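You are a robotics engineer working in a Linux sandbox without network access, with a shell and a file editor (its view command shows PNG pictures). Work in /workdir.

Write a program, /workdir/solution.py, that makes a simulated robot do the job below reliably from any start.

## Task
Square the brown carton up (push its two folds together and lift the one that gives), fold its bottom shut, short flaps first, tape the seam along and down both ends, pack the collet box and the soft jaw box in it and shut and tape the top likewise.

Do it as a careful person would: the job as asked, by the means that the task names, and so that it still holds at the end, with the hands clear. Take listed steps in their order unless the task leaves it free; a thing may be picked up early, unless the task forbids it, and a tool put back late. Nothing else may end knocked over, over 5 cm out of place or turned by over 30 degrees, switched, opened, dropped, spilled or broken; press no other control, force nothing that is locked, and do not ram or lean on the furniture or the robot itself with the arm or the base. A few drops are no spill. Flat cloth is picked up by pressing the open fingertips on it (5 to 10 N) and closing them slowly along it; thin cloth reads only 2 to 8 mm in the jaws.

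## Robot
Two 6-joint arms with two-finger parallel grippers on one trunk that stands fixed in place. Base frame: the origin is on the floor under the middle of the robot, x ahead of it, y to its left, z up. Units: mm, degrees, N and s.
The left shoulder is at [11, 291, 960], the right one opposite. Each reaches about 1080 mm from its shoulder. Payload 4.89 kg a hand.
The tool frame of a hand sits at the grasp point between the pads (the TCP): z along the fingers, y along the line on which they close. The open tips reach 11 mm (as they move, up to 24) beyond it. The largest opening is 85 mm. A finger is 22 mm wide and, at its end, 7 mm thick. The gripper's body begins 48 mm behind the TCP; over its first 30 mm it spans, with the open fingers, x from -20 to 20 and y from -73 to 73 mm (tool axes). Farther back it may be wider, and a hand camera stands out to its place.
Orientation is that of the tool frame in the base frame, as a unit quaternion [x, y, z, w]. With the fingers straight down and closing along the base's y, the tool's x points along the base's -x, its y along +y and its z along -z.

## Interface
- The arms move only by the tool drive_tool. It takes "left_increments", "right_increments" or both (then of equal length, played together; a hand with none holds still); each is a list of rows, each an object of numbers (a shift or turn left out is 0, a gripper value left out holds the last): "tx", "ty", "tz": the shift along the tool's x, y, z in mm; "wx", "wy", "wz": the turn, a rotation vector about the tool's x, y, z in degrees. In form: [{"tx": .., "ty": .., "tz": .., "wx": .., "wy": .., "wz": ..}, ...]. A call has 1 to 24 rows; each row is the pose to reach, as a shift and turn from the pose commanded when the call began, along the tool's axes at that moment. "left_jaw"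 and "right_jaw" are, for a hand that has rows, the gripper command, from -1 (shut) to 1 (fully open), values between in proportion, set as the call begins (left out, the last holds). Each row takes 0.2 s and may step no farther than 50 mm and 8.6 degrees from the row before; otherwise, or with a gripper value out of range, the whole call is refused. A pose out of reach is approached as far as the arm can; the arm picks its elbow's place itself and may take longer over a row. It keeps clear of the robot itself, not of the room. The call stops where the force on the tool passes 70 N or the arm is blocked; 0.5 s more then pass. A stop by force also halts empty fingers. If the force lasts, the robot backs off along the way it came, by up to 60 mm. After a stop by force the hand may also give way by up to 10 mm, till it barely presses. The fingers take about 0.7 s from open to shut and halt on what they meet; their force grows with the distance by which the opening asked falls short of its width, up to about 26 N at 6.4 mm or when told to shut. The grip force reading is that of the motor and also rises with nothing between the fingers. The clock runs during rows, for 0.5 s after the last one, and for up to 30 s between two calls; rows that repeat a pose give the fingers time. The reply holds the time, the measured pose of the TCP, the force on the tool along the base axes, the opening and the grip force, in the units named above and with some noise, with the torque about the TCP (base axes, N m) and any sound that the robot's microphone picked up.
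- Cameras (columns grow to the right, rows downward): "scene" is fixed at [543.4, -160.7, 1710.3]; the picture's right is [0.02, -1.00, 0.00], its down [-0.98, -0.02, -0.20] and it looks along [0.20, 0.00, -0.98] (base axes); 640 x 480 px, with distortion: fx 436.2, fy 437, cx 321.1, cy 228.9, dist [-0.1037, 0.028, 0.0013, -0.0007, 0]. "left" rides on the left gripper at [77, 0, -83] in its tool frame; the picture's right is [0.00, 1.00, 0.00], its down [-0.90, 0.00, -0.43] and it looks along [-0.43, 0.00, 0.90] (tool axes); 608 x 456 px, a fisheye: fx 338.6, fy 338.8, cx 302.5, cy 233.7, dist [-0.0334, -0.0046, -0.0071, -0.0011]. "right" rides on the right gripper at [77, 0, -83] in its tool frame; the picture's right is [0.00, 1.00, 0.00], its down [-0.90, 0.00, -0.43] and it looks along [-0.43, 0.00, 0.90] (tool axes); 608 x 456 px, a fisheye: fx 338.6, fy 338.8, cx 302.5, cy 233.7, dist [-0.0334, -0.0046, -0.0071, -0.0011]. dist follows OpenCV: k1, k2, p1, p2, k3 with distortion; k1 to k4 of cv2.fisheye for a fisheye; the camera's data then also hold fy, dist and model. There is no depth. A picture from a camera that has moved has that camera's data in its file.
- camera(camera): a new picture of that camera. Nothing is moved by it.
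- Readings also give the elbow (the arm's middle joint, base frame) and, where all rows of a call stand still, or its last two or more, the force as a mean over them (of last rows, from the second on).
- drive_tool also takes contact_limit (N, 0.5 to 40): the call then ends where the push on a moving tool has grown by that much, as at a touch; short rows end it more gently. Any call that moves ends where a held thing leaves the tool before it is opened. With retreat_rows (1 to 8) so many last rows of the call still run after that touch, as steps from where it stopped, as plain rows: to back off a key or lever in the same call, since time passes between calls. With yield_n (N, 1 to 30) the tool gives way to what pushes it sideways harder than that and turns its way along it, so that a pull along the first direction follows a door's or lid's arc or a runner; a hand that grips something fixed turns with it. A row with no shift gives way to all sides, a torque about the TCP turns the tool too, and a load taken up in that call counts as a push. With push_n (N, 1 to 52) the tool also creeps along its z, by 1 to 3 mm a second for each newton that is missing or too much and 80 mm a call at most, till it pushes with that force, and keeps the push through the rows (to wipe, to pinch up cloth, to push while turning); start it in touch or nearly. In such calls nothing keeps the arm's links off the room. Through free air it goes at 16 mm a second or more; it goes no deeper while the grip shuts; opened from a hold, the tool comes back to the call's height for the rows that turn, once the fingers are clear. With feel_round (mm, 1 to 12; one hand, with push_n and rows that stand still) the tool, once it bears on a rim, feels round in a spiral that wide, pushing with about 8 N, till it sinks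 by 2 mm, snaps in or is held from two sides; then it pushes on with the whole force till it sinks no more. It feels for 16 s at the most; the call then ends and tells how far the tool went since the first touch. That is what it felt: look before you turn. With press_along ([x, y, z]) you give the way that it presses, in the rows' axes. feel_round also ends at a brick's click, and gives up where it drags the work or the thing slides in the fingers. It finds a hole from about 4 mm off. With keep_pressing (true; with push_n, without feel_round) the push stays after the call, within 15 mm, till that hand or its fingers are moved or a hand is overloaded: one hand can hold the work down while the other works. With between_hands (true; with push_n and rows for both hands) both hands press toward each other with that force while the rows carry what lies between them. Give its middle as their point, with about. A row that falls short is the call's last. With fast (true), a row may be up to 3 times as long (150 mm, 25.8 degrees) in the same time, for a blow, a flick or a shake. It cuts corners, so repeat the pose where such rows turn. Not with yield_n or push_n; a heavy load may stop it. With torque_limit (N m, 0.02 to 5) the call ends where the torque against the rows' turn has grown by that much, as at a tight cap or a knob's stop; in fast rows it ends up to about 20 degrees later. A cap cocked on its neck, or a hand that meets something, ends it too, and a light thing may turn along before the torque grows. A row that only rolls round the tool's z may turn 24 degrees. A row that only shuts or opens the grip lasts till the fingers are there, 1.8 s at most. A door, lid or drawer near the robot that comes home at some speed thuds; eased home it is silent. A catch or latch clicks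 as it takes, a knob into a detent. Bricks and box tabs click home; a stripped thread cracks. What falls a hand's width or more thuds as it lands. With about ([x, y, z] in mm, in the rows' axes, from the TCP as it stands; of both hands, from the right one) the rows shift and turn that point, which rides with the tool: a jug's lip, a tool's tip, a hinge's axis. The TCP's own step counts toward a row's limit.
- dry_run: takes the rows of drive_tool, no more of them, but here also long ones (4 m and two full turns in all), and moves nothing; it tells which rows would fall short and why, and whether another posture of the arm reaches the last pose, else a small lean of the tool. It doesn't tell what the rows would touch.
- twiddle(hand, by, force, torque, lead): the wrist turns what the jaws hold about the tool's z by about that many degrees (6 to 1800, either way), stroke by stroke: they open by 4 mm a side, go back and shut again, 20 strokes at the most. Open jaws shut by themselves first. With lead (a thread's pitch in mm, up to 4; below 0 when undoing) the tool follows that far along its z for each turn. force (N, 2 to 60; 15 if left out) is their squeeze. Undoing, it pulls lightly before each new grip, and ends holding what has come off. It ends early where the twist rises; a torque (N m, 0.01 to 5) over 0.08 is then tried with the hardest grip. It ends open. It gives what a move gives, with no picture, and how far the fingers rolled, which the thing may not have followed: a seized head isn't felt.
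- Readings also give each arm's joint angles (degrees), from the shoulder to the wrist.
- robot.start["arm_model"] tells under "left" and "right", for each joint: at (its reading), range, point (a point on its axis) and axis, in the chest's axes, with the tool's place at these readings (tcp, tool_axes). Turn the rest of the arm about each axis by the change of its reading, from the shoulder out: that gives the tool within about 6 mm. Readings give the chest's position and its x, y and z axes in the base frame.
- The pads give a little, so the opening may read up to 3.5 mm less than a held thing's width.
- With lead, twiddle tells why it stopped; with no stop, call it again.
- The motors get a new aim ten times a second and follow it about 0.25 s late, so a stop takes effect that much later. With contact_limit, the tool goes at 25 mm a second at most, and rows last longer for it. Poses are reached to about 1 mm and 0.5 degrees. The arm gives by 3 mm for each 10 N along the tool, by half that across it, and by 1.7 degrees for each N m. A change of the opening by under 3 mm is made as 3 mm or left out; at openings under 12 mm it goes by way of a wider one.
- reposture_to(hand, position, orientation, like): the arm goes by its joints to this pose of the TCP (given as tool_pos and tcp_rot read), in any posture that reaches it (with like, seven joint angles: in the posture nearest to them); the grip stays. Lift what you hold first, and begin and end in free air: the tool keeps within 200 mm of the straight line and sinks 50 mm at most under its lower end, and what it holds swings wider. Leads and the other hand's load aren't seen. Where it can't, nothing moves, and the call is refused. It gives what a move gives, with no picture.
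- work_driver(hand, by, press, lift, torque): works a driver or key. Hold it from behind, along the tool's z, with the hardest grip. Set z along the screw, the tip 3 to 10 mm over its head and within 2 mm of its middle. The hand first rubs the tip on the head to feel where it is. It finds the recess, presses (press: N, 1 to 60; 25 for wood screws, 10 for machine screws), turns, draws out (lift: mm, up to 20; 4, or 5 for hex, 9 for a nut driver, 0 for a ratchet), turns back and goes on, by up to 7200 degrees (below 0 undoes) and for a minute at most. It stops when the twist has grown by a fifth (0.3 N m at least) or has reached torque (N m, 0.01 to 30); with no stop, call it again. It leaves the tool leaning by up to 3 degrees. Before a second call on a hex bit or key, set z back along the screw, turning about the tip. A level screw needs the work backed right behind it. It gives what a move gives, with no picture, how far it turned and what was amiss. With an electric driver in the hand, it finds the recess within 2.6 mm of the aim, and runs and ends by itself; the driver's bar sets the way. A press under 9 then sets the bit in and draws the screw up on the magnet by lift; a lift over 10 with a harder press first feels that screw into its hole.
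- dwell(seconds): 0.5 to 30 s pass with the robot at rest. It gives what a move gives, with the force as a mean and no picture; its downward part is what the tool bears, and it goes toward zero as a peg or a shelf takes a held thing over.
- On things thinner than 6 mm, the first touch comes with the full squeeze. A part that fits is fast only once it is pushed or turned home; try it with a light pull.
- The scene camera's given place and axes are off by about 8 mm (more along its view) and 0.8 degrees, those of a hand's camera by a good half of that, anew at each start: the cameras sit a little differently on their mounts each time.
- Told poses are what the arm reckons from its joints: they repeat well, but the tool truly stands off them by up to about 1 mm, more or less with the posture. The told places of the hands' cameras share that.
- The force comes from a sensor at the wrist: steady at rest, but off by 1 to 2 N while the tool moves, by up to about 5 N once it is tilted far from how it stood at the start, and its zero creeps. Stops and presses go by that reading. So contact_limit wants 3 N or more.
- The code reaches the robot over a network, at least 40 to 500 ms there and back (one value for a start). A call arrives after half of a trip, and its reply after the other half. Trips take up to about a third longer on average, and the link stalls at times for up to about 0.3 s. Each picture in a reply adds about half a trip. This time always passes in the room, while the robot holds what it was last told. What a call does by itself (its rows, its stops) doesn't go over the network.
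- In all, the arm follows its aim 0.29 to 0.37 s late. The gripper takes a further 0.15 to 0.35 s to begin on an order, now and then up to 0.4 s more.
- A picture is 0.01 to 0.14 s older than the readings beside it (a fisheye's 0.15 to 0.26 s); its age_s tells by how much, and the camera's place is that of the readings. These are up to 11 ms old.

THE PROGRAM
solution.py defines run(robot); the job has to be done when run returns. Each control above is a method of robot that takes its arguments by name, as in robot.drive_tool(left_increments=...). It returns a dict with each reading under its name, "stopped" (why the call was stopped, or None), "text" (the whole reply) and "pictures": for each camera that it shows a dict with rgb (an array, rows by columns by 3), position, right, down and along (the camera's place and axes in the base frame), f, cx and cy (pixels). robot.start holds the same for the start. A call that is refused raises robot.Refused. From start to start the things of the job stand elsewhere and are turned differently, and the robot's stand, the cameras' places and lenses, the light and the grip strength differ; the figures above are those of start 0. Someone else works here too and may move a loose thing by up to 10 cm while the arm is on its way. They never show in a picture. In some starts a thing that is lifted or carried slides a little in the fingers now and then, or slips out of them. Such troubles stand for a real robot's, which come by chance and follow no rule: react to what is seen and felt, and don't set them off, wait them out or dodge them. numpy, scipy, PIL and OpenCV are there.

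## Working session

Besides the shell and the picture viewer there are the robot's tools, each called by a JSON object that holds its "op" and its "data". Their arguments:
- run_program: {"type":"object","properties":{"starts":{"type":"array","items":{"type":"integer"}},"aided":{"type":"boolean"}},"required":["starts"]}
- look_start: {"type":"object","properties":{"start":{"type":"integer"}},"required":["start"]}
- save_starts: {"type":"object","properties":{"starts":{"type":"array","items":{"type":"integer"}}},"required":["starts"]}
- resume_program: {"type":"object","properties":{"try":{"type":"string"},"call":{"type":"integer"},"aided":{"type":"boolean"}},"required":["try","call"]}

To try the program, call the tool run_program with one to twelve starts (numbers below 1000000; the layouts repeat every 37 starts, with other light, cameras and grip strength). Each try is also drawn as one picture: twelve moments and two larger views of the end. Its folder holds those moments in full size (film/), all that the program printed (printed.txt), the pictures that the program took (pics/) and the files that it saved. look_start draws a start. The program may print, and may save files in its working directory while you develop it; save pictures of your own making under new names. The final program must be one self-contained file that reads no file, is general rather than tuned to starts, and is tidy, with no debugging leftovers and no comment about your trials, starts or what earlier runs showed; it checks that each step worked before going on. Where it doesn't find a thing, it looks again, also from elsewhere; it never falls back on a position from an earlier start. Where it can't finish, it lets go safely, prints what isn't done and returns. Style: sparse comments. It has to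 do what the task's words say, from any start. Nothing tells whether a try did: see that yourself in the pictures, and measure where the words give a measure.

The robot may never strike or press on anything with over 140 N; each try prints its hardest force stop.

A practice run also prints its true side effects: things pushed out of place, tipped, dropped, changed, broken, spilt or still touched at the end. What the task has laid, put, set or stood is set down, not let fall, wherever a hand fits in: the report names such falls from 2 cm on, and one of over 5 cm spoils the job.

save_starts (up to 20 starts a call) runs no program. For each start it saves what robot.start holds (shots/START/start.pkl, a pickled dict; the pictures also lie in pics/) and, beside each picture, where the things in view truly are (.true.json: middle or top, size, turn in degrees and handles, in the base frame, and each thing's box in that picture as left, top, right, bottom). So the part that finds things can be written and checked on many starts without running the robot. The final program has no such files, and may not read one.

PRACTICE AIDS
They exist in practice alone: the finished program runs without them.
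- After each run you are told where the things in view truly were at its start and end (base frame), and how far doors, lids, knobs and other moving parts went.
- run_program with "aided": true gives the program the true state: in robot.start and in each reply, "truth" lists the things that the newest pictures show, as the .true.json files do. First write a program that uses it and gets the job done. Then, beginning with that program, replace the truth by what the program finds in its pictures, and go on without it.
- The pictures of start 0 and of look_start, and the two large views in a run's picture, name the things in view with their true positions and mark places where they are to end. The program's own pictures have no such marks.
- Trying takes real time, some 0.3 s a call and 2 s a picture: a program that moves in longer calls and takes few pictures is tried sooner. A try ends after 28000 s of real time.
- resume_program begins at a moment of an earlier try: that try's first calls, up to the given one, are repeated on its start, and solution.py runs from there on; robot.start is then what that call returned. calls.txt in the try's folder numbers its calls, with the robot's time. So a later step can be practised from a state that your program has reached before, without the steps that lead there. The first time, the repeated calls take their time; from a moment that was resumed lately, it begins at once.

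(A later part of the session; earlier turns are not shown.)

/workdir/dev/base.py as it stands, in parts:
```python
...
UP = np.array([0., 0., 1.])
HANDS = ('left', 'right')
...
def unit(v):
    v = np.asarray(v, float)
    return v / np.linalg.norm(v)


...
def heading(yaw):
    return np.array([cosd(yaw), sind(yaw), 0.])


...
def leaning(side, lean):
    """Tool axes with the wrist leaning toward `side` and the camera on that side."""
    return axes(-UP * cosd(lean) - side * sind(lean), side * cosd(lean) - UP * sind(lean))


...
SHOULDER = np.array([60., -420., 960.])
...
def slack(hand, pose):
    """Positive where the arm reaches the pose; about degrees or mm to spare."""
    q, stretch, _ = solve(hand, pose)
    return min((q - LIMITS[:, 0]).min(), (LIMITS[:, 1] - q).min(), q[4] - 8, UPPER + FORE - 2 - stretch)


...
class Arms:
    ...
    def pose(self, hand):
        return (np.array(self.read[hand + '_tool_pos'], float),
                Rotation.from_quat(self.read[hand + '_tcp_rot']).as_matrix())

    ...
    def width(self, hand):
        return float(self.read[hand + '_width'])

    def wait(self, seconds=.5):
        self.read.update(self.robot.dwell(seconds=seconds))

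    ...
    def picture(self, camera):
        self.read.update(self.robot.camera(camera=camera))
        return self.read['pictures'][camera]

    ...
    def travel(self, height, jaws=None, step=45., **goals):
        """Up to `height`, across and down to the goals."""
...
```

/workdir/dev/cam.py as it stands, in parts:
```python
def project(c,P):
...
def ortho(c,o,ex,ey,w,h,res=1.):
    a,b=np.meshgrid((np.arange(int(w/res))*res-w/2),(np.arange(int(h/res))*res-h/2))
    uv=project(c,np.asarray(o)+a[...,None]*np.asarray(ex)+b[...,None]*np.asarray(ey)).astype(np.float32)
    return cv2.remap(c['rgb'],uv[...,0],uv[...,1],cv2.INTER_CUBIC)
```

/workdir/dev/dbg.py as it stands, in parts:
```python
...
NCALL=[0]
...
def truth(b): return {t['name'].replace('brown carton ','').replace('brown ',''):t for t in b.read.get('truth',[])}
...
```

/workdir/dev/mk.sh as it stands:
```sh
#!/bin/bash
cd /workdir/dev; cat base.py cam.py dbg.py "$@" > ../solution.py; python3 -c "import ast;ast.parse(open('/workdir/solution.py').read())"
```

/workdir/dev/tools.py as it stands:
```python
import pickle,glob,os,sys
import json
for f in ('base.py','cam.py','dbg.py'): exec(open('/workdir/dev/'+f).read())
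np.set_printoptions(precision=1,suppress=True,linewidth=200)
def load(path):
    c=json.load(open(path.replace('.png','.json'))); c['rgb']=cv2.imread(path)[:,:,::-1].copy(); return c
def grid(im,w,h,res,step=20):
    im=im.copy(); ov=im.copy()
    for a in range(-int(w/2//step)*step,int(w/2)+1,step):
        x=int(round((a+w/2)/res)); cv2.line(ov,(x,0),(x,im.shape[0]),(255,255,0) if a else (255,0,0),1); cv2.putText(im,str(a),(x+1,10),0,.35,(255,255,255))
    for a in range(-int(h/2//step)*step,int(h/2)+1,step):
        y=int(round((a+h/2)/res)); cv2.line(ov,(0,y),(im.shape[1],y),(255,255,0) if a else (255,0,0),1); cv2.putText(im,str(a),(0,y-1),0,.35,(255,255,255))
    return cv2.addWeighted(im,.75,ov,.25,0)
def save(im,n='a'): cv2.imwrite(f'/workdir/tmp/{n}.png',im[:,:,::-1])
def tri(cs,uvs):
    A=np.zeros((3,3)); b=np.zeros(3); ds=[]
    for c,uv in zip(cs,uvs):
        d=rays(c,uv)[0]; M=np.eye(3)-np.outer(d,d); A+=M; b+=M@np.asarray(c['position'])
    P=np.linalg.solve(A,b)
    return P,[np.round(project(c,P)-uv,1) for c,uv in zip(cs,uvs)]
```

```bash
cd /workdir/dev; for f in e16 e17 e18 e19 e20; do echo "## $f"; cat $f.py; done; ls ../runs; cat ../shots/17/pics/*scene*.true.json | head -c 5000; ls ../shots/17 ../shots/17/pics
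```

```text
## e16
def run(robot):
    b=Arms(robot)
    C=np.array([670.5,14,914.]); a=heading(-76); v=np.cross(UP,a)
    b.picture('scene'); G=true_grip(b); print(G[0],np.degrees(np.arcsin(G[1][0,2])))
    def gun(s,h,al): return compose(gun_at(C+a*s+UP*h,-a,al),G)
    def rol(): 
        p=compose(b.pose('right'),inverse(G)); q=p[0]+p[1]@ROLLER-C; return np.array([q@a,q@v,q[2]])
    def go(L,tag,**k): b.move(right=[gun(*p) for p in L],step=8,twist=5,**k); sayg(b,tag,a); print('   ',rol())
    b.move(left=shifted(b.aim['left'],-UP*3),step=3)
    b.tare('right')
    go([(111,-14,140),(111,-4,135)],'wall')
    go([(101+9*cosd(k),-1+9*sind(k),135-k*.4) for k in (30,60,90)],'corner')
    go([(70,7,85),(40,7,80)],'top')
    b.picture('scene')
    far=lambda h: placed(C+v*52+UP*h,leaning(v,25),[11,0,TIP])
    b.move(left=shifted(b.aim['left'],UP*60),step=15); sayg(b,'off',a)
    print(slack('left',far(0)))
    b.move(left=swing('left',b.aim['left'],shifted(far(50),-a*50)),jaws={'left':0}); b.tare('left')
    b.move(left=shifted(far(-10),-a*50),step=6,contact_limit=8); sayg(b,'far',a); print(b.point('left',[11,0,TIP]))
    b.picture('scene')
    go([(0,7,75),(-50,7,65)],'top')
    go([(-100,7,55)],'top')
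    b.picture('scene')
    go([(-101+9*cosd(k),-1+9*sind(k),55-(k-90)*.28) for k in (120,150,180)],'corner')
    go([(-110,-30,25),(-110,-55,25)],'down')
    b.picture('scene')
    for al in (35,45,55):
        go([(-110,-55,al)],al)
    go([(-116,-55,65)],65)
    go([(-150,-55,65)],'away')
    b.picture('scene'); b.picture('left')
## e17
def run(robot):
    b=Arms(robot)
    C=np.array([670.5,14,914.]); a=heading(-76); v=np.cross(UP,a)
    b.picture('scene'); G=true_grip(b); print(G[0],np.degrees(np.arcsin(G[1][0,2])))
    def gun(s,h,al): return compose(gun_at(C+a*s+UP*h,-a,al),G)
    def rol(): 
        p=compose(b.pose('right'),inverse(G)); q=p[0]+p[1]@ROLLER-C; return np.array([q@a,q@v,q[2]])
    def go(L,tag,**k):
        if not b.move(right=[gun(*p) for p in L],step=8,twist=5,**k): raise Trouble
        sayg(b,tag,a); print('   ',rol())
    far=lambda h: placed(C+v*60-a*70+UP*h,leaning(turn(UP,30)@v,42),[11,0,TIP])
    b.move(left=shifted(b.aim['left'],UP*60),step=15); sayg(b,'off',a)
    b.move(left=swing('left',b.aim['left'],far(40)),jaws={'left':0}); b.tare('left')
    b.move(left=far(-10),step=6,contact_limit=4); b.move(left=shifted(b.aim['left'],-UP*4),step=6); sayg(b,'far',a); print(b.point('left',[11,0,TIP]))
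    try:
        go([(0,6,60),(-50,6,45)],'top')
        go([(-100,6,35)],'top')
        go([(-101+9*cosd(k),-1+9*sind(k),35-(k-90)*.15) for k in (120,150,180)],'corner')
        go([(-110,-30,20),(-110,-55,20)],'down')
        b.picture('scene')
        for al in (30,38,46,54):
            go([(-110,-55,al)],al)
        go([(-116,-55,62)],62)
        go([(-150,-55,50)],'away')
    except Trouble: pass
    b.picture('scene'); b.picture('left')
## e18
def run(robot):
    b=Arms(robot)
    C=np.array([671,15,914.]); a=heading(-76); v=np.cross(UP,a)
    b.picture('scene'); G=true_grip(b); print(G[0],np.degrees(np.arcsin(G[1][0,2])))
    def gun(s,h,al): return compose(gun_at(C+a*s+UP*h,-a,al),G)
    def rol(): 
        p=compose(b.pose('right'),inverse(G)); q=p[0]+p[1]@ROLLER-C; return np.array([q@a,q@v,q[2]])
    def go(L,tag,**k):
        if not b.move(right=[gun(*p) for p in L],step=8,twist=5,**k): raise Trouble
        print(tag,b.read['clock'],np.array([a,v,UP])@b.force('right'),rol(),truth(b)['carton']['centre'],truth(b)['carton']['tilt'])
    b.move(left=[shifted(b.aim['left'],UP*150),(np.array([700,480,1100.]),b.aim['left'][1])],step=30)
    try:
        go([(-50,8,55),(-95,8,50)],'top')
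        go([(-101+11*cosd(k),-1+11*sind(k),50-(k-90)*.25) for k in (120,150,180)],'corner')
        go([(-111,-30,25)],'down')
        go([(-109,-55,25)],'down')
        b.picture('scene'); b.picture('right')
        for al in (33,41,49,57,65):
            go([(-109,-55,al)],al)
        go([(-150,-55,55)],'away')
    except Trouble: pass
    b.picture('scene'); b.picture('right')
## e19
def run(robot):
    b=Arms(robot)
    C=np.array([676,-8,914.]); a=heading(-76); v=np.cross(UP,a)
    b.picture('scene'); G=true_grip(b)
    P=compose(gun_lying((1004,-235,769),55),G)
    b.travel(1200,right=shifted(P,UP*30)); b.move(right=shifted(P,-UP*5),step=5,contact_limit=4); b.grip(right=60)
    b.move(right=(P[0]-P[1][:,2]*70,P[1]),step=20)
    b.move(left=(np.array([600,330,1100.]),b.aim['left'][1]))
    L={h:looking(C+s*a*240-UP*20,C+s*a*100-UP*45,-s*v) for h,s in (('left',-1),('right',1))}
    print([slack(h,L[h]) for h in L],L)
    L={h:placed(C+s*a*190+UP*10,leaning(s*a,25),[0,0,0]) for h,s in (('left',-1),('right',1))}
    b.travel(1050,jaws={'left':85,'right':85},**L); b.wait(); b.picture('left'); b.picture('right')
## e20
def run(robot):
    b=Arms(robot)
    x=np.array([1.,0,0]); y=np.array([0,1.,0])
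    P=np.array([600,-120,1050.])
    Lp=looking(P+y*260+UP*70,P+UP*50,-x)
    print(slack('left',Lp))
    for k,(xx,w) in enumerate(((x*-1,50),(y*-1,50),(y*-1,58),(y*-1,0))):
        if k==0: b.travel(1080,left=Lp,right=(P,axes(-UP,xx)),jaws={'right':w,'left':85})
        else: b.move(right=swing('right',b.aim['right'],(P,axes(-UP,xx)))+[(P,axes(-UP,xx))]*3,jaws={'right':w})
        b.wait(); b.picture('left'); print(b.pose('right'),b.width('right'))
002_start1
004_start20
005_start4
006_start4
007_start4
008_start4
009_start20
010_start20
011_start20
012_start20
013_start17
014_start17
015_start17
016_start17
017_start17
018_start17
019_start17
020_start17
021_start17
022_start17
023_start17
024_start17
{"time_s": 0.0, "things": [{"name": "brown carton", "centre": [718.0, 11.0, 742.0], "size": [200.0, 101.0, 4.0], "yaw": -45.0, "tilt": 0, "foot_top_z": [740.0, 743.0]}, {"name": "collet box", "centre": [460.0, 163.0, 758.0], "size": [105.0, 48.0, 36.0], "yaw": 17.0, "tilt": 0, "foot_top_z": [740.0, 776.0], "box": [177, 219, 229, 281]}, {"name": "brown carton inside", "top": [686.0, -21.0, 813.0], "size": [188.0, 128.0], "yaw": -45.0}, {"name": "soft jaw box", "centre": [651.0, 279.0, 760.0], "size": [90.0, 55.0, 40.0], "yaw": 53.0, "tilt": 0, "foot_top_z": [740.0, 780.0], "box": [218, 116, 254, 169]}, {"name": "brown carton back bottom flap", "centre": [756.0, -149.0, 751.0], "handles": [[759.0, -192.0, 751.0]], "moves": "turns", "axis": [0.71, -0.71, 0.0], "pivot": [781.0, -124.0, 751.0], "now": 0.0, "shut_open": [90.0, 0.0], "box": [377, 240, 479, 276]}, {"name": "brown carton front bottom flap", "centre": [657.0, -50.0, 742.0], "handles": [[615.0, -47.0, 742.0]], "moves": "turns", "axis": [-0.71, 0.71, 0.0], "pivot": [682.0, -25.0, 742.0], "now": 0.0, "shut_open": [90.0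, 0.0], "box": [305, 241, 406, 277]}, {"name": "brown carton left bottom flap", "centre": [638.0, -26.0, 748.0], "handles": [[635.0, -61.0, 749.0]], "moves": "turns", "axis": [0.71, -0.71, 0.03], "pivot": [663.0, -1.0, 748.0], "now": 0.0, "shut_open": [90.0, 0.0], "box": [304, 237, 375, 275]}, {"name": "brown carton back wall", "centre": [817.0, -88.0, 751.0], "moves": "turns", "axis": [-0.71, -0.71, 0.0], "pivot": [887.0, -159.0, 749.0], "now": 178.0, "shut_open": [90.0, 0.0], "box": [374, 189, 479, 241]}, {"name": "brown carton left wall", "centre": [696.0, 32.0, 748.0], "moves": "turns", "axis": [-0.71, -0.71, 0.0], "pivot": [746.0, -18.0, 749.0], "now": 2.0, "shut_open": [90.0, 0.0], "box": [303, 190, 376, 238]}, {"name": "brown carton back top flap", "centre": [878.0, -27.0, 751.0], "handles": [[897.0, -8.0, 751.0]], "moves": "turns", "axis": [-0.71, 0.71, 0.0], "pivot": [852.0, -53.0, 751.0], "now": 0.0, "shut_open": [90.0, 0.0], "box": [375, 155, 473, 190]}, {"name": "brown carton left top flap", "centre": [755.0, 90.0, 748.0], "handles": [[774.0, 109.0, 748.0]], "moves": "turns", "axis": [-0.71, 0.71, -0.03], "pivot": [729.0, 65.0, 748.0], "now": 0.0, "shut_open": [90.0, 0.0], "box": [305, 157, 374, 191]}, {"name": "brown carton front top flap", "centre": [779.0, 72.0, 742.0], "handles": [[798.0, 91.0, 742.0]], "moves": "turns", "axis": [0.71, -0.71, 0.0], "pivot": [754.0, 46.0, 742.0], "now": 0.0, "shut_open": [90.0, 0.0], "box": [306, 156, 376, 189]}]}../shots/17:
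pics
start.pkl

../shots/17/pics:
000_left.json
000_left.png
000_left.true.json
000_right.json
000_right.png
000_right.true.json
000_scene.json
000_scene.png
000_scene.true.json
```

{"op": "resume_program", "data": {"try": "024_start17", "call": 158, "aided": true}}

```text
start 17: the program ran to its end; ended at 311 s after 13 calls; force stops 0; side effects: none; picture: runs/025_start17/film.png
truly, at the start (base frame, mm): brown carton middle [718.0, 11.0, 742.0], turned -45.0 degrees; collet box middle [460.0, 163.0, 758.0], turned 17.0 degrees; brown carton inside top [686.0, -21.0, 813.0], turned -45.0 degrees; soft jaw box middle [651.0, 279.0, 760.0], turned 53.0 degrees; brown carton back bottom flap middle [756.0, -149.0, 751.0], turned to 0.0 degrees (shut 90.0, open 0.0); brown carton front bottom flap middle [657.0, -50.0, 742.0], turned to 0.0 degrees (shut 90.0, open 0.0); brown carton left bottom flap middle [638.0, -26.0, 748.0], turned to 0.0 degrees (shut 90.0, open 0.0); brown carton back wall middle [817.0, -88.0, 751.0], turned to 178.0 degrees (shut 90.0, open 0.0); brown carton left wall middle [696.0, 32.0, 748.0], turned to 2.0 degrees (shut 90.0, open 0.0); brown carton back top flap middle [878.0, -27.0, 751.0], turned to 0.0 degrees (shut 90.0, open 0.0); brown carton left top flap middle [755.0, 90.0, 748.0], turned to 0.0 degrees (shut 90.0, open 0.0); brown carton front top flap middle [779.0, 72.0, 742.0], turned to 0.0 degrees (shut 90.0, open 0.0)
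truly, at the end (base frame, mm): brown carton middle [606.0, -26.0, 861.0], turned -76.0 degrees; collet box middle [460.0, 163.0, 758.0], turned 17.0 degrees; brown carton inside top [676.0, -8.0, 906.0], turned -76.0 degrees; soft jaw box middle [651.0, 279.0, 760.0], turned 53.0 degrees; brown carton right bottom flap middle [692.0, -72.0, 908.0], turned to 90.0 degrees (shut 90.0, open 0.0); brown carton front bottom flap middle [641.0, -17.0, 912.0], turned to 90.3 degrees (shut 90.0, open 0.0); brown carton left bottom flap middle [660.0, 56.0, 908.0], turned to 90.0 degrees (shut 90.0, open 0.0); brown carton back bottom flap middle [711.0, 1.0, 912.0], turned to 90.3 degrees (shut 90.0, open 0.0); brown carton right wall middle [701.0, -107.0, 861.0], turned to 90.0 degrees (shut 90.0, open 0.0); brown carton left wall middle [651.0, 91.0, 861.0], turned to 90.0 degrees (shut 90.0, open 0.0); brown carton back wall middle [746.0, 10.0, 861.0], turned to 90.0 degrees (shut 90.0, open 0.0); brown carton right top flap middle [701.0, -107.0, 779.0], turned to -0.0 degrees (shut 90.0, open 0.0); brown carton front top flap middle [606.0, -26.0, 775.0], turned to -0.3 degrees (shut 90.0, open 0.0)
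truly, parts that move: brown carton back bottom flap turns from 90 (shut) to 0 (open) degrees: 0 at the start, 0 to 90.3 on the way, 90.3 at the end; brown carton front bottom flap turns from 90 (shut) to 0 (open) degrees: 0 at the start, 0 to 90.3 on the way, 90.3 at the end; brown carton left bottom flap turns from 90 (shut) to 0 (open) degrees: 0 at the start, 0 to 90 on the way, 90 at the end; brown carton back wall turns from 90 (shut) to 0 (open) degrees: 178 at the start, 90 to 178 on the way, 90 at the end; brown carton left wall turns from 90 (shut) to 0 (open) degrees: 2 at the start, 2 to 90 on the way, 90 at the end; brown carton back top flap turns from 90 (shut) to 0 (open) degrees: 0 at the start, 0 to 1.4 on the way, 1.4 at the end; brown carton left top flap turns from 90 (shut) to 0 (open) degrees: 0 at the start, 0 to 0 on the way, -0 at the end; brown carton front top flap turns from 90 (shut) to 0 (open) degrees: 0 at the start, -0.3 to 0 on the way, -0.3 at the end
6.958492688566935
(array([ 599.7, -120.6, 1050.1]), array([[-1., -0., -0.],
       [-0.,  1.,  0.],
       [ 0.,  0., -1.]])) 50.4
(array([ 599.6, -120.3, 1050.1]), array([[ 0., -1.,  0.],
       [-1.,  0.,  0.],
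       [-0., -0., -1.]])) 50.4
(array([ 599.6, -120.3, 1050.1]), array([[ 0., -1.,  0.],
       [-1.,  0.,  0.],
       [-0., -0., -1.]])) 58.4
(array([ 599.6, -120.3, 1050.1]), array([[ 0., -1.,  0.],
       [-1.,  0.,  0.],
       [-0., -0., -1.]])) 0.0
```

View /workdir/start0/pics/000_scene.png

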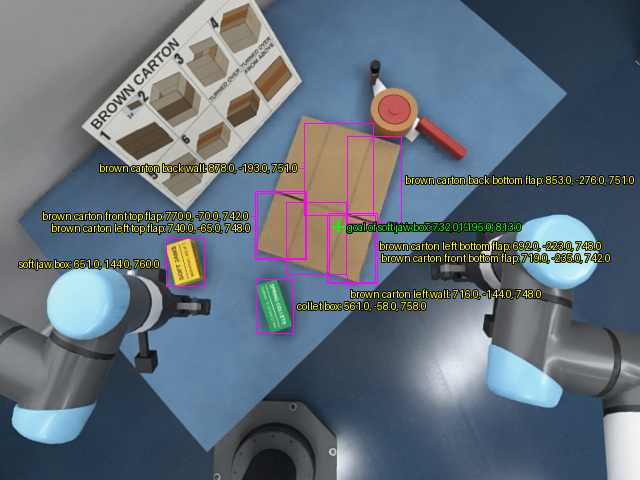

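```bash
cd /workdir/dev; ls ../runs/025_start17/pics | tail; cat > t.py <<'E'
exec(open('/workdir/dev/tools.py').read())
fs=sorted(glob.glob('/workdir/runs/025_start17/pics/*left.png'),key=lambda f:int(os.path.basename(f).split('_')[0]))[-4:]
ims=[]
for f in fs:
    c=load(f)
    im=ortho(c,[599.7,-120.4,1050+70],[1,0,0],[0,0,-1],260,240,.5)
    ims.append(grid(im,260,240,.5))
save(np.vstack([np.hstack(ims[:2]),np.hstack(ims[2:])]))
E
python3 t.py
```

```text
211_right.json
211_right.png
215_left.json
215_left.png
219_left.json
219_left.png
222_left.json
222_left.png
225_left.json
225_left.png
```

View /workdir/tmp/a.png

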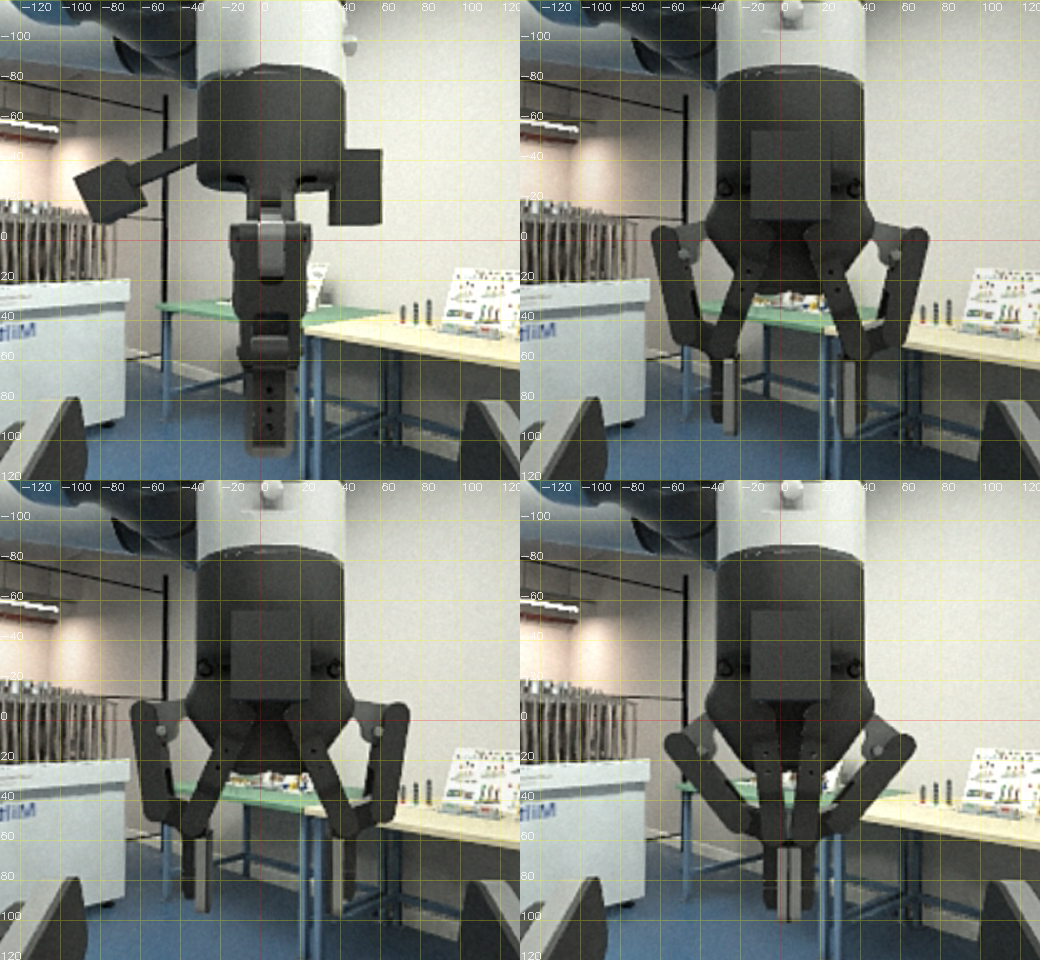

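```bash
cd /workdir
cd dev; cat > t.py <<'E'
exec(open('/workdir/dev/tools.py').read())
ims=[]
for n in range(37):
    c=load(f'/workdir/shots/{n}/pics/000_scene.png')
    u=heading(-45); v=np.cross(UP,u)
    im=ortho(c,np.array([650,0,740])+u*150+v*120,u,-v,1400,900,5.)
    cv2.putText(im,str(n),(3,14),0,.5,(0,255,255),2); ims.append(im)
while len(ims)%6: ims.append(ims[0]*0)
save(np.vstack([np.hstack(ims[i:i+6]) for i in range(0,len(ims),6)]))
E
python3 t.py
```

```text
(no output)
```

View /workdir/tmp/a.png

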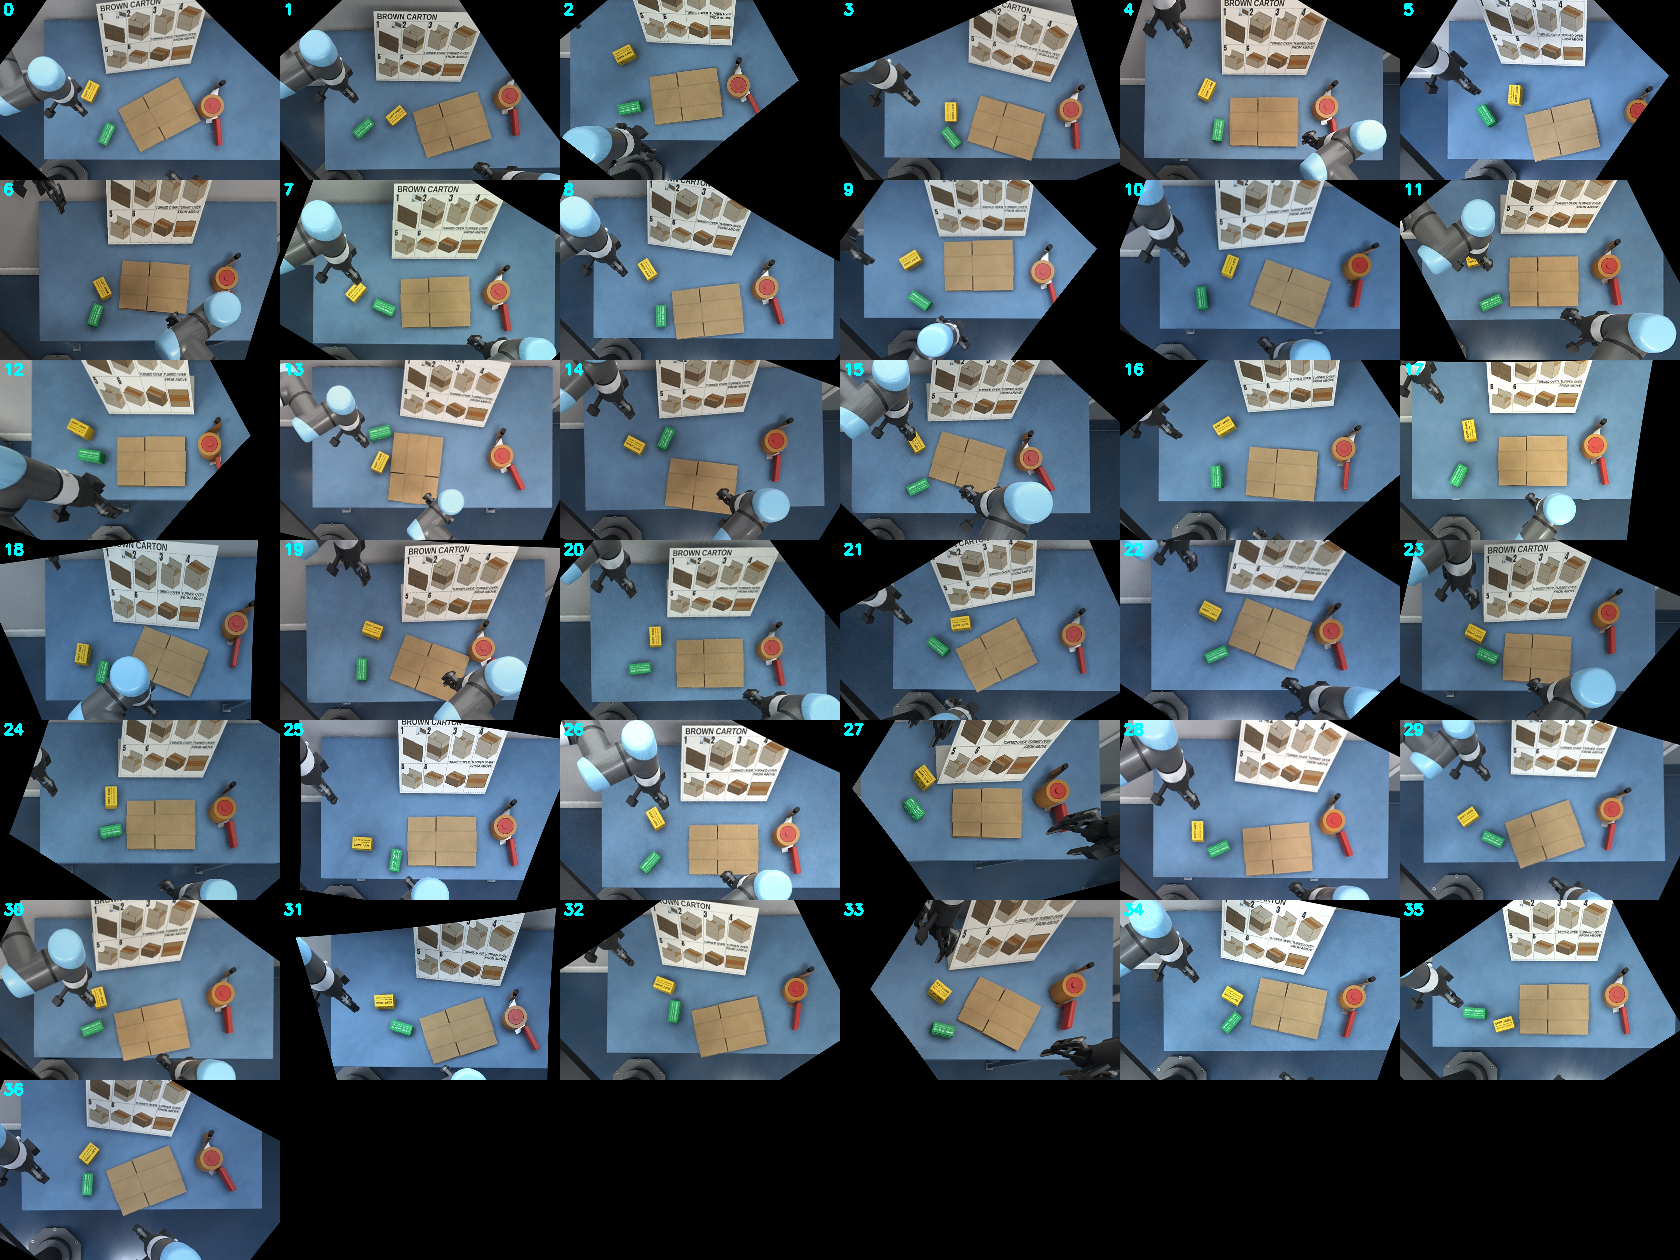

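```bash
cd /workdir/dev; cat > t.py <<'E'
exec(open('/workdir/dev/tools.py').read())
S={k:[] for k in ('table','carton','collet box','soft jaw box','roll','hub')}
for n in range(37):
  T={t['name']:t for cam in ('scene','left','right') for t in json.load(open(f'/workdir/shots/{n}/pics/000_{cam}.true.json'))['things']}
  for cam in ('scene','left','right'):
    c=load(f'/workdir/shots/{n}/pics/000_{cam}.png')
    im=ortho(c,[700,0,740],[1,0,0],[0,1,0],600,600,6.).astype(np.float32)
    hsv=cv2.cvtColor(im/255,cv2.COLOR_RGB2HSV)
    m=(hsv[...,0]>180)&(hsv[...,0]<240)&(hsv[...,1]>.2)
    m&=hsv[...,2]>.75*np.percentile(hsv[...,2][m],80)
    t=np.median(im[m],0); S['table'].append(t)
    g=np.array([90,130,175])/t
    def pix(P,r):
        q=project(c,np.array(P)+np.random.uniform(-r,r,(200,3))*[1,1,0]).astype(int)
        if (q<0).any() or (q[:,0]>=c['rgb'].shape[1]).any() or (q[:,1]>=c['rgb'].shape[0]).any(): return None
        p=np.median(c['rgb'][q[:,1],q[:,0]],0)*g
        return cv2.cvtColor(np.float32(p/255)[None,None],cv2.COLOR_RGB2HSV)[0,0]*[1,100,100]
    for k,name,dz,r in (('carton','brown carton',10,60),('collet box','collet box',18,18),('soft jaw box','soft jaw box',20,22)):
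        if name in T:
            p=pix(np.array(T[name]['centre'])+UP*dz,r)
            if p is not None and p[1]>25 and not 180<p[0]<260: S[k].append(p)
for k,v in S.items():
    if v: print(k,len(v)); print(np.percentile(v,[0,3,10,50,90,97,100],axis=0).T)
print([k for k in T if 'carton' not in k],T.get('red tape gun'))
print({k:v for k,v in c.items() if k!='rgb'})
E
python3 t.py
```

```text
table 111
[[ 76.   78.3  89.  104.  122.  143.7 189. ]
 [102.  109.6 123.  142.  167.  190.7 241. ]
 [125.  138.6 151.  177.  209.  236.  255. ]]
carton 76
[[36.6 37.2 37.9 39.9 42.1 42.9 43.8]
 [25.1 25.1 25.7 27.5 29.4 31.4 32.2]
 [52.5 53.9 55.6 59.  62.8 65.7 67.6]]
collet box 103
[[147.1 148.2 149.4 152.2 155.3 158.1 170.9]
 [ 52.8  54.6  58.4  63.1  67.4  69.5  71.2]
 [ 57.   59.4  60.6  64.8  68.1  69.5  72.3]]
soft jaw box 92
[[47.7 49.9 51.4 54.  61.6 75.3 86.9]
 [26.4 37.4 51.2 63.9 70.4 72.4 73.1]
 [62.3 66.9 71.3 78.1 84.5 87.  93.8]]
['collet box', 'soft jaw box'] None
{'position': [527.2, -213.6, 1138.2], 'right': [0.0016, 1.0, -0.0011], 'down': [0.9028, -0.0009, 0.43], 'along': [0.43, -0.0017, -0.9028], 'f': 338.6, 'cx': 302.5, 'cy': 233.7, 'fy': 338.8, 'dist': [-0.0334, -0.0046, -0.0071, -0.0011], 'model': 'fisheye', 'age_s': 0.16}
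```

```bash
cd /workdir; ls runs/024_start17/pics | tail -5; ls runs/024_start17; cd dev; cat > t.py <<'E'
exec(open('/workdir/dev/tools.py').read())
u=heading(-45); v=np.cross(UP,u)
L={}
for n in range(37):
  T={t['name']:t for cam in ('scene','left','right') for t in json.load(open(f'/workdir/shots/{n}/pics/000_{cam}.true.json'))['things']}
  s=pickle.load(open(f'/workdir/shots/{n}/start.pkl','rb'))
  L[n]={k:(T[k]['centre'],T[k]['yaw']) for k in ('brown carton','collet box','soft jaw box','red tape gun') if k in T}
  L[n]['hands']=(s['left_tool_pos'],s['right_tool_pos'])
  if n<2: print(list(s.keys()),L[n])
pickle.dump(L,open('/workdir/tmp/layouts.pkl','wb'))
H=np.array([l['hands'] for l in L.values()]); print(H.min(0),H.max(0))
print(sum('red tape gun' in l for l in L.values()))
print([ (n,l['red tape gun']) for n,l in L.items() if 'red tape gun' in l][:5])
E
python3 t.py
```

```text
192_scene.png
208_left.json
208_left.png
209_right.json
209_right.png
calls.txt
film
film.png
pics
printed.txt
solution.py
['stopped', 'text', 'clock', 'left_tool_pos', 'left_tcp_rot', 'left_force', 'left_wrist_torque', 'left_width', 'left_gripper_force', 'left_joint angles', 'left_elbow', 'right_tool_pos', 'right_tcp_rot', 'right_force', 'right_wrist_torque', 'right_width', 'right_gripper_force', 'right_joint angles', 'right_elbow', 'chest position', 'chest axes', 'pictures', 'arm_model'] {'brown carton': ([745.0, -153.0, 742.0], -17.0), 'collet box': ([561.0, -58.0, 758.0], -160.0), 'soft jaw box': ([651.0, 144.0, 760.0], 19.0), 'hands': ([553.2, 90.5, 973.6], [614.2, -402.7, 1001.9])}
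['stopped', 'text', 'clock', 'left_tool_pos', 'left_tcp_rot', 'left_force', 'left_wrist_torque', 'left_width', 'left_gripper_force', 'left_joint angles', 'left_elbow', 'right_tool_pos', 'right_tcp_rot', 'right_force', 'right_wrist_torque', 'right_width', 'right_gripper_force', 'right_joint angles', 'right_elbow', 'chest position', 'chest axes', 'pictures', 'arm_model'] {'brown carton': ([756.0, -222.0, 742.0], -28.0), 'collet box': ([498.0, 45.0, 758.0], 177.0), 'soft jaw box': ([653.0, -27.0, 760.0], -6.0), 'hands': ([540.0, 150.2, 995.9], [657.1, -433.5, 1053.8])}
[[ 514.9   12.6  971.8]
 [ 480.9 -474.4  977.6]] [[ 719.1  415.2 1078.4]
 [ 713.8  -86.7 1081.8]]
4
[(4, ([969.0, -341.0, 769.0], 55.0)), (7, ([1004.0, -376.0, 769.0], 55.0)), (19, ([953.0, -328.0, 769.0], 67.0)), (20, ([1004.0, -376.0, 769.0], 55.0))]
```

```bash
cd /workdir/dev; cat >> dbg.py <<'E'
def keep(b,tag,pic):
    import pickle
    pickle.dump({'pic':pic,'truth':b.read.get('truth'),'poses':{h:b.pose(h) for h in HANDS},'w':{h:b.width(h) for h in HANDS}},open(f'k{NCALL[0]:03d}_{tag}.pkl','wb')); NCALL[0]+=1
E
cat > e21.py <<'E'
def upright(p,yaw): return np.asarray(p,float),leaning(heading(yaw),0)
HOME={'left':upright([430,480,1050],180),'right':upright([430,-520,1050],180)}
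def over(hand,at,yaw,height=180):
    sh=SHOULDER*[1,-1 if hand=='left' else 1,0]
    for back in range(0,400,20):
        p=np.array([at[0],at[1],0.]); p=p+unit(sh-p)*back+heading(yaw)*45+UP*(740+height)
        if slack(hand,upright(p,yaw))>8: return upright(p,yaw)
def run(robot):
    b=Arms(robot)
    b.travel(1050,jaws={'left':85,'right':85},**HOME)
    keep(b,'scene',b.picture('scene')); T=truth(b)
    F=np.array(T['carton']['centre'])+heading(T['carton']['yaw'])*70
    for h in HANDS:
        for yaw in ((135,225,315) if h=='left' else (225,135,45)):
            P=over(h,F,yaw)
            if P is None: print('no',h,yaw); continue
            b.travel(960,**{h:P}); b.wait(); keep(b,'cal_'+h,b.picture(h))
        if h=='left':
            for k in ('collet box','soft jaw box'):
                b.travel(960,left=over(h,T[k]['centre'],225,130)); b.wait(); keep(b,'box',b.picture(h))
        else:
            g=T['red tape gun']
            for yaw in (45,135,225):
                P=over(h,g['centre'],yaw,150)
                b.travel(960,right=P); b.wait(); keep(b,'gun',b.picture(h))
        b.travel(1050,**{h:HOME[h]})
E
./mk.sh ex.py e21.py
```

```text
(no output)
```

{"op": "run_program", "data": {"starts": [7,13,27,5], "aided": true}}

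```text
start 7: the program crashed; ended at 52 s after 27 calls; force stops 0; side effects: none; picture: runs/026_start7/film.png
truly, at the start (base frame, mm): brown carton middle [735.0, -122.0, 742.0], turned -43.0 degrees; collet box middle [587.0, -14.0, 758.0], turned 111.0 degrees; brown carton inside top [705.0, -155.0, 813.0], turned -43.0 degrees; soft jaw box middle [544.0, 136.0, 760.0], turned 4.0 degrees; brown carton back bottom flap middle [779.0, -281.0, 751.0], turned to 0.0 degrees (shut 90.0, open 0.0); brown carton front bottom flap middle [677.0, -185.0, 742.0], turned to 0.0 degrees (shut 90.0, open 0.0); brown carton back wall middle [838.0, -217.0, 751.0], turned to 178.0 degrees (shut 90.0, open 0.0); brown carton left bottom flap middle [657.0, -162.0, 748.0], turned to 0.0 degrees (shut 90.0, open 0.0); brown carton left top flap middle [769.0, -41.0, 748.0], turned to 0.0 degrees (shut 90.0, open 0.0); brown carton left wall middle [713.0, -102.0, 748.0], turned to 2.0 degrees (shut 90.0, open 0.0); red tape gun middle [1004.0, -376.0, 769.0], turned 55.0 degrees; brown carton back top flap middle [897.0, -154.0, 751.0], turned to 0.0 degrees (shut 90.0, open 0.0); brown carton front top flap middle [794.0, -59.0, 742.0], turned to 0.0 degrees (shut 90.0, open 0.0)
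truly, at the end (base frame, mm): brown carton middle [735.0, -122.0, 742.0], turned -43.0 degrees; collet box middle [587.0, -14.0, 758.0], turned 111.0 degrees; brown carton inside top [705.0, -155.0, 813.0], turned -43.0 degrees; soft jaw box middle [544.0, 136.0, 760.0], turned 4.0 degrees; brown carton back top flap middle [897.0, -154.0, 751.0], turned to 0.0 degrees (shut 90.0, open 0.0); brown carton back wall middle [838.0, -217.0, 751.0], turned to 178.0 degrees (shut 90.0, open 0.0); brown carton front top flap middle [794.0, -59.0, 742.0], turned to 0.0 degrees (shut 90.0, open 0.0); brown carton left top flap middle [769.0, -41.0, 748.0], turned to 0.0 degrees (shut 90.0, open 0.0); brown carton left wall middle [713.0, -102.0, 748.0], turned to 2.0 degrees (shut 90.0, open 0.0); brown carton back bottom flap middle [779.0, -281.0, 751.0], turned to 0.0 degrees (shut 90.0, open 0.0); brown carton front bottom flap middle [677.0, -185.0, 742.0], turned to 0.0 degrees (shut 90.0, open 0.0); brown carton left bottom flap middle [657.0, -162.0, 748.0], turned to 0.0 degrees (shut 90.0, open 0.0); leaflet middle [1003.0, 56.0, 873.0], turned -45.0 degrees; red tape gun middle [1004.0, -376.0, 769.0], turned 55.0 degrees
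truly, parts that move: brown carton back bottom flap turns from 90 (shut) to 0 (open) degrees: 0 at the start, 0 to 0 on the way, 0 at the end; brown carton front bottom flap turns from 90 (shut) to 0 (open) degrees: 0 at the start, 0 to 0 on the way, 0 at the end; brown carton back wall turns from 90 (shut) to 0 (open) degrees: 178 at the start, 178 to 178 on the way, 178 at the end; brown carton left bottom flap turns from 90 (shut) to 0 (open) degrees: 0 at the start, 0 to 0 on the way, 0 at the end; brown carton left top flap turns from 90 (shut) to 0 (open) degrees: 0 at the start, 0 to 0 on the way, 0 at the end; brown carton left wall turns from 90 (shut) to 0 (open) degrees: 2 at the start, 2 to 2 on the way, 2 at the end; brown carton back top flap turns from 90 (shut) to 0 (open) degrees: 0 at the start, 0 to 0 on the way, 0 at the end; brown carton front top flap turns from 90 (shut) to 0 (open) degrees: 0 at the start, 0 to 0 on the way, 0 at the end
Traceback (most recent call last):
  File "solution.py", line 326, in run
    g=T['red tape gun']
      ~^^^^^^^^^^^^^^^^
KeyError: 'red tape gun'

start 13: the program crashed; ended at 51 s after 27 calls; force stops 0; side effects: none; picture: runs/026_start13/film.png
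truly, at the start (base frame, mm): brown carton middle [691.0, -124.0, 742.0], turned 39.0 degrees; collet box middle [744.0, 165.0, 758.0], turned -31.0 degrees; brown carton inside top [719.0, -159.0, 813.0], turned 39.0 degrees; soft jaw box middle [643.0, 61.0, 760.0], turned 19.0 degrees; brown carton left bottom flap middle [720.0, -207.0, 748.0], turned to 0.0 degrees (shut 90.0, open 0.0); brown carton left wall middle [668.0, -143.0, 748.0], turned to 2.0 degrees (shut 90.0, open 0.0); brown carton front bottom flap middle [745.0, -191.0, 742.0], turned to 0.0 degrees (shut 90.0, open 0.0); brown carton back top flap middle [746.0, 31.0, 751.0], turned to 0.0 degrees (shut 90.0, open 0.0); brown carton left top flap middle [616.0, -79.0, 748.0], turned to 0.0 degrees (shut 90.0, open 0.0); brown carton front top flap middle [637.0, -57.0, 742.0], turned to 0.0 degrees (shut 90.0, open 0.0); brown carton back wall middle [800.0, -36.0, 751.0], turned to 178.0 degrees (shut 90.0, open 0.0); brown carton back bottom flap middle [854.0, -103.0, 751.0], turned to 0.0 degrees (shut 90.0, open 0.0)
truly, at the end (base frame, mm): brown carton middle [691.0, -124.0, 742.0], turned 39.0 degrees; collet box middle [744.0, 165.0, 758.0], turned -31.0 degrees; brown carton inside top [719.0, -159.0, 813.0], turned 39.0 degrees; soft jaw box middle [643.0, 61.0, 760.0], turned 19.0 degrees; brown carton back wall middle [800.0, -36.0, 751.0], turned to 178.0 degrees (shut 90.0, open 0.0); brown carton back top flap middle [746.0, 31.0, 751.0], turned to 0.0 degrees (shut 90.0, open 0.0); brown carton back bottom flap middle [854.0, -103.0, 751.0], turned to 0.0 degrees (shut 90.0, open 0.0); brown carton left wall middle [668.0, -143.0, 748.0], turned to 2.0 degrees (shut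 90.0, open 0.0); brown carton front top flap middle [637.0, -57.0, 742.0], turned to 0.0 degrees (shut 90.0, open 0.0); brown carton front bottom flap middle [745.0, -191.0, 742.0], turned to 0.0 degrees (shut 90.0, open 0.0); brown carton left top flap middle [616.0, -79.0, 748.0], turned to 0.0 degrees (shut 90.0, open 0.0); brown carton left bottom flap middle [720.0, -207.0, 748.0], turned to 0.0 degrees (shut 90.0, open 0.0); leaflet middle [1083.0, 52.0, 873.0], turned -53.0 degrees; red tape gun middle [1071.0, -372.0, 769.0], turned 72.0 degrees
truly, parts that move: brown carton left bottom flap turns from 90 (shut) to 0 (open) degrees: 0 at the start, 0 to 0 on the way, 0 at the end; brown carton left wall turns from 90 (shut) to 0 (open) degrees: 2 at the start, 2 to 2 on the way, 2 at the end; brown carton front bottom flap turns from 90 (shut) to 0 (open) degrees: 0 at the start, 0 to 0 on the way, 0 at the end; brown carton back top flap turns from 90 (shut) to 0 (open) degrees: 0 at the start, 0 to 0 on the way, 0 at the end; brown carton left top flap turns from 90 (shut) to 0 (open) degrees: 0 at the start, 0 to 0 on the way, 0 at the end; brown carton front top flap turns from 90 (shut) to 0 (open) degrees: 0 at the start, 0 to 0 on the way, 0 at the end; brown carton back wall turns from 90 (shut) to 0 (open) degrees: 178 at the start, 178 to 178 on the way, 178 at the end; brown carton back bottom flap turns from 90 (shut) to 0 (open) degrees: 0 at the start, 0 to 0 on the way, 0 at the end
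Traceback (most recent call last):
  File "solution.py", line 326, in run
    g=T['red tape gun']
      ~^^^^^^^^^^^^^^^^
KeyError: 'red tape gun'

start 27: the program crashed; ended at 53 s after 27 calls; force stops 0; side effects: none; picture: runs/026_start27/film.png
truly, at the start (base frame, mm): brown carton middle [801.0, -7.0, 742.0], turned -47.0 degrees; collet box middle [603.0, 212.0, 758.0], turned -97.0 degrees; brown carton inside top [769.0, -38.0, 813.0], turned -47.0 degrees; soft jaw box middle [746.0, 283.0, 760.0], turned 82.0 degrees; brown carton back bottom flap middle [834.0, -168.0, 751.0], turned to 0.0 degrees (shut 90.0, open 0.0); brown carton front bottom flap middle [738.0, -66.0, 742.0], turned to 0.0 degrees (shut 90.0, open 0.0); brown carton left bottom flap middle [721.0, -42.0, 748.0], turned to 0.0 degrees (shut 90.0, open 0.0); brown carton back wall middle [897.0, -109.0, 751.0], turned to 178.0 degrees (shut 90.0, open 0.0); brown carton left wall middle [781.0, 15.0, 748.0], turned to 2.0 degrees (shut 90.0, open 0.0); brown carton back top flap middle [960.0, -50.0, 751.0], turned to 0.0 degrees (shut 90.0, open 0.0); brown carton left top flap middle [841.0, 71.0, 748.0], turned to 0.0 degrees (shut 90.0, open 0.0); brown carton front top flap middle [864.0, 52.0, 742.0], turned to 0.0 degrees (shut 90.0, open 0.0)
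truly, at the end (base frame, mm): brown carton middle [801.0, -7.0, 742.0], turned -47.0 degrees; collet box middle [603.0, 212.0, 758.0], turned -97.0 degrees; brown carton inside top [769.0, -38.0, 813.0], turned -47.0 degrees; soft jaw box middle [746.0, 283.0, 760.0], turned 82.0 degrees; brown carton back wall middle [897.0, -109.0, 751.0], turned to 178.0 degrees (shut 90.0, open 0.0); brown carton back top flap middle [960.0, -50.0, 751.0], turned to 0.0 degrees (shut 90.0, open 0.0); brown carton left wall middle [781.0, 15.0, 748.0], turned to 2.0 degrees (shut 90.0, open 0.0); brown carton front top flap middle [864.0, 52.0, 742.0], turned to 0.0 degrees (shut 90.0, open 0.0); brown carton left top flap middle [841.0, 71.0, 748.0], turned to 0.0 degrees (shut 90.0, open 0.0); brown carton back bottom flap middle [834.0, -168.0, 751.0], turned to 0.0 degrees (shut 90.0, open 0.0); brown carton front bottom flap middle [738.0, -66.0, 742.0], turned to 0.0 degrees (shut 90.0, open 0.0); brown carton left bottom flap middle [721.0, -42.0, 748.0], turned to 0.0 degrees (shut 90.0, open 0.0); leaflet middle [1003.0, 144.0, 873.0], turned -44.0 degrees; red tape gun middle [1097.0, -246.0, 769.0], turned 57.0 degrees
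truly, parts that move: brown carton back bottom flap turns from 90 (shut) to 0 (open) degrees: 0 at the start, 0 to 0 on the way, 0 at the end; brown carton front bottom flap turns from 90 (shut) to 0 (open) degrees: 0 at the start, 0 to 0 on the way, 0 at the end; brown carton left bottom flap turns from 90 (shut) to 0 (open) degrees: 0 at the start, 0 to 0 on the way, 0 at the end; brown carton back wall turns from 90 (shut) to 0 (open) degrees: 178 at the start, 178 to 178 on the way, 178 at the end; brown carton left wall turns from 90 (shut) to 0 (open) degrees: 2 at the start, 2 to 2 on the way, 2 at the end; brown carton back top flap turns from 90 (shut) to 0 (open) degrees: 0 at the start, 0 to 0 on the way, 0 at the end; brown carton left top flap turns from 90 (shut) to 0 (open) degrees: 0 at the start, 0 to 0 on the way, 0 at the end; brown carton front top flap turns from 90 (shut) to 0 (open) degrees: 0 at the start, 0 to 0 on the way, 0 at the end
Traceback (most recent call last):
  File "solution.py", line 326, in run
    g=T['red tape gun']
      ~^^^^^^^^^^^^^^^^
KeyError: 'red tape gun'

start 5: the program crashed; ended at 53 s after 27 calls; force stops 0; side effects: none; picture: runs/026_start5/film.png
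truly, at the start (base frame, mm): brown carton middle [702.0, -193.0, 742.0], turned -31.0 degrees; collet box middle [549.0, 81.0, 758.0], turned -102.0 degrees; brown carton inside top [678.0, -231.0, 813.0], turned -31.0 degrees; soft jaw box middle [719.0, 53.0, 760.0], turned -139.0 degrees; brown carton left top flap middle [719.0, -107.0, 748.0], turned to 0.0 degrees (shut 90.0, open 0.0); brown carton front top flap middle [747.0, -119.0, 742.0], turned to 0.0 degrees (shut 90.0, open 0.0); brown carton left bottom flap middle [633.0, -247.0, 748.0], turned to 0.0 degrees (shut 90.0, open 0.0); brown carton front bottom flap middle [657.0, -267.0, 742.0], turned to 0.0 degrees (shut 90.0, open 0.0); brown carton left wall middle [676.0, -177.0, 748.0], turned to 2.0 degrees (shut 90.0, open 0.0); leaflet middle [994.0, 138.0, 873.0], turned -47.0 degrees; brown carton back bottom flap middle [776.0, -339.0, 751.0], turned to 0.0 degrees (shut 90.0, open 0.0); brown carton back top flap middle [866.0, -192.0, 751.0], turned to 0.0 degrees (shut 90.0, open 0.0)
truly, at the end (base frame, mm): brown carton middle [702.0, -193.0, 742.0], turned -31.0 degrees; collet box middle [549.0, 81.0, 758.0], turned -102.0 degrees; brown carton inside top [678.0, -231.0, 813.0], turned -31.0 degrees; soft jaw box middle [719.0, 53.0, 760.0], turned -139.0 degrees; brown carton back top flap middle [866.0, -192.0, 751.0], turned to 0.0 degrees (shut 90.0, open 0.0); brown carton back wall middle [821.0, -266.0, 751.0], turned to 178.0 degrees (shut 90.0, open 0.0); brown carton front top flap middle [747.0, -119.0, 742.0], turned to 0.0 degrees (shut 90.0, open 0.0); brown carton left top flap middle [719.0, -107.0, 748.0], turned to 0.0 degrees (shut 90.0, open 0.0); brown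 carton left wall middle [676.0, -177.0, 748.0], turned to 2.0 degrees (shut 90.0, open 0.0); brown carton back bottom flap middle [776.0, -339.0, 751.0], turned to 0.0 degrees (shut 90.0, open 0.0); brown carton front bottom flap middle [657.0, -267.0, 742.0], turned to 0.0 degrees (shut 90.0, open 0.0); brown carton left bottom flap middle [633.0, -247.0, 748.0], turned to 0.0 degrees (shut 90.0, open 0.0); leaflet middle [994.0, 138.0, 873.0], turned -47.0 degrees; red tape gun middle [1064.0, -456.0, 769.0], turned 47.0 degrees
truly, parts that move: brown carton left top flap turns from 90 (shut) to 0 (open) degrees: 0 at the start, 0 to 0 on the way, 0 at the end; brown carton front top flap turns from 90 (shut) to 0 (open) degrees: 0 at the start, 0 to 0 on the way, 0 at the end; brown carton left bottom flap turns from 90 (shut) to 0 (open) degrees: 0 at the start, 0 to 0 on the way, 0 at the end; brown carton front bottom flap turns from 90 (shut) to 0 (open) degrees: 0 at the start, 0 to 0 on the way, 0 at the end; brown carton left wall turns from 90 (shut) to 0 (open) degrees: 2 at the start, 2 to 2 on the way, 2 at the end; brown carton back bottom flap turns from 90 (shut) to 0 (open) degrees: 0 at the start, 0 to 0 on the way, 0 at the end; brown carton back top flap turns from 90 (shut) to 0 (open) degrees: 0 at the start, 0 to 0 on the way, 0 at the end; brown carton back wall turns from 90 (shut) to 0 (open) degrees: 178 at the start, 178 to 178 on the way, 178 at the end
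Traceback (most recent call last):
  File "solution.py", line 326, in run
    g=T['red tape gun']
      ~^^^^^^^^^^^^^^^^
KeyError: 'red tape gun'
```

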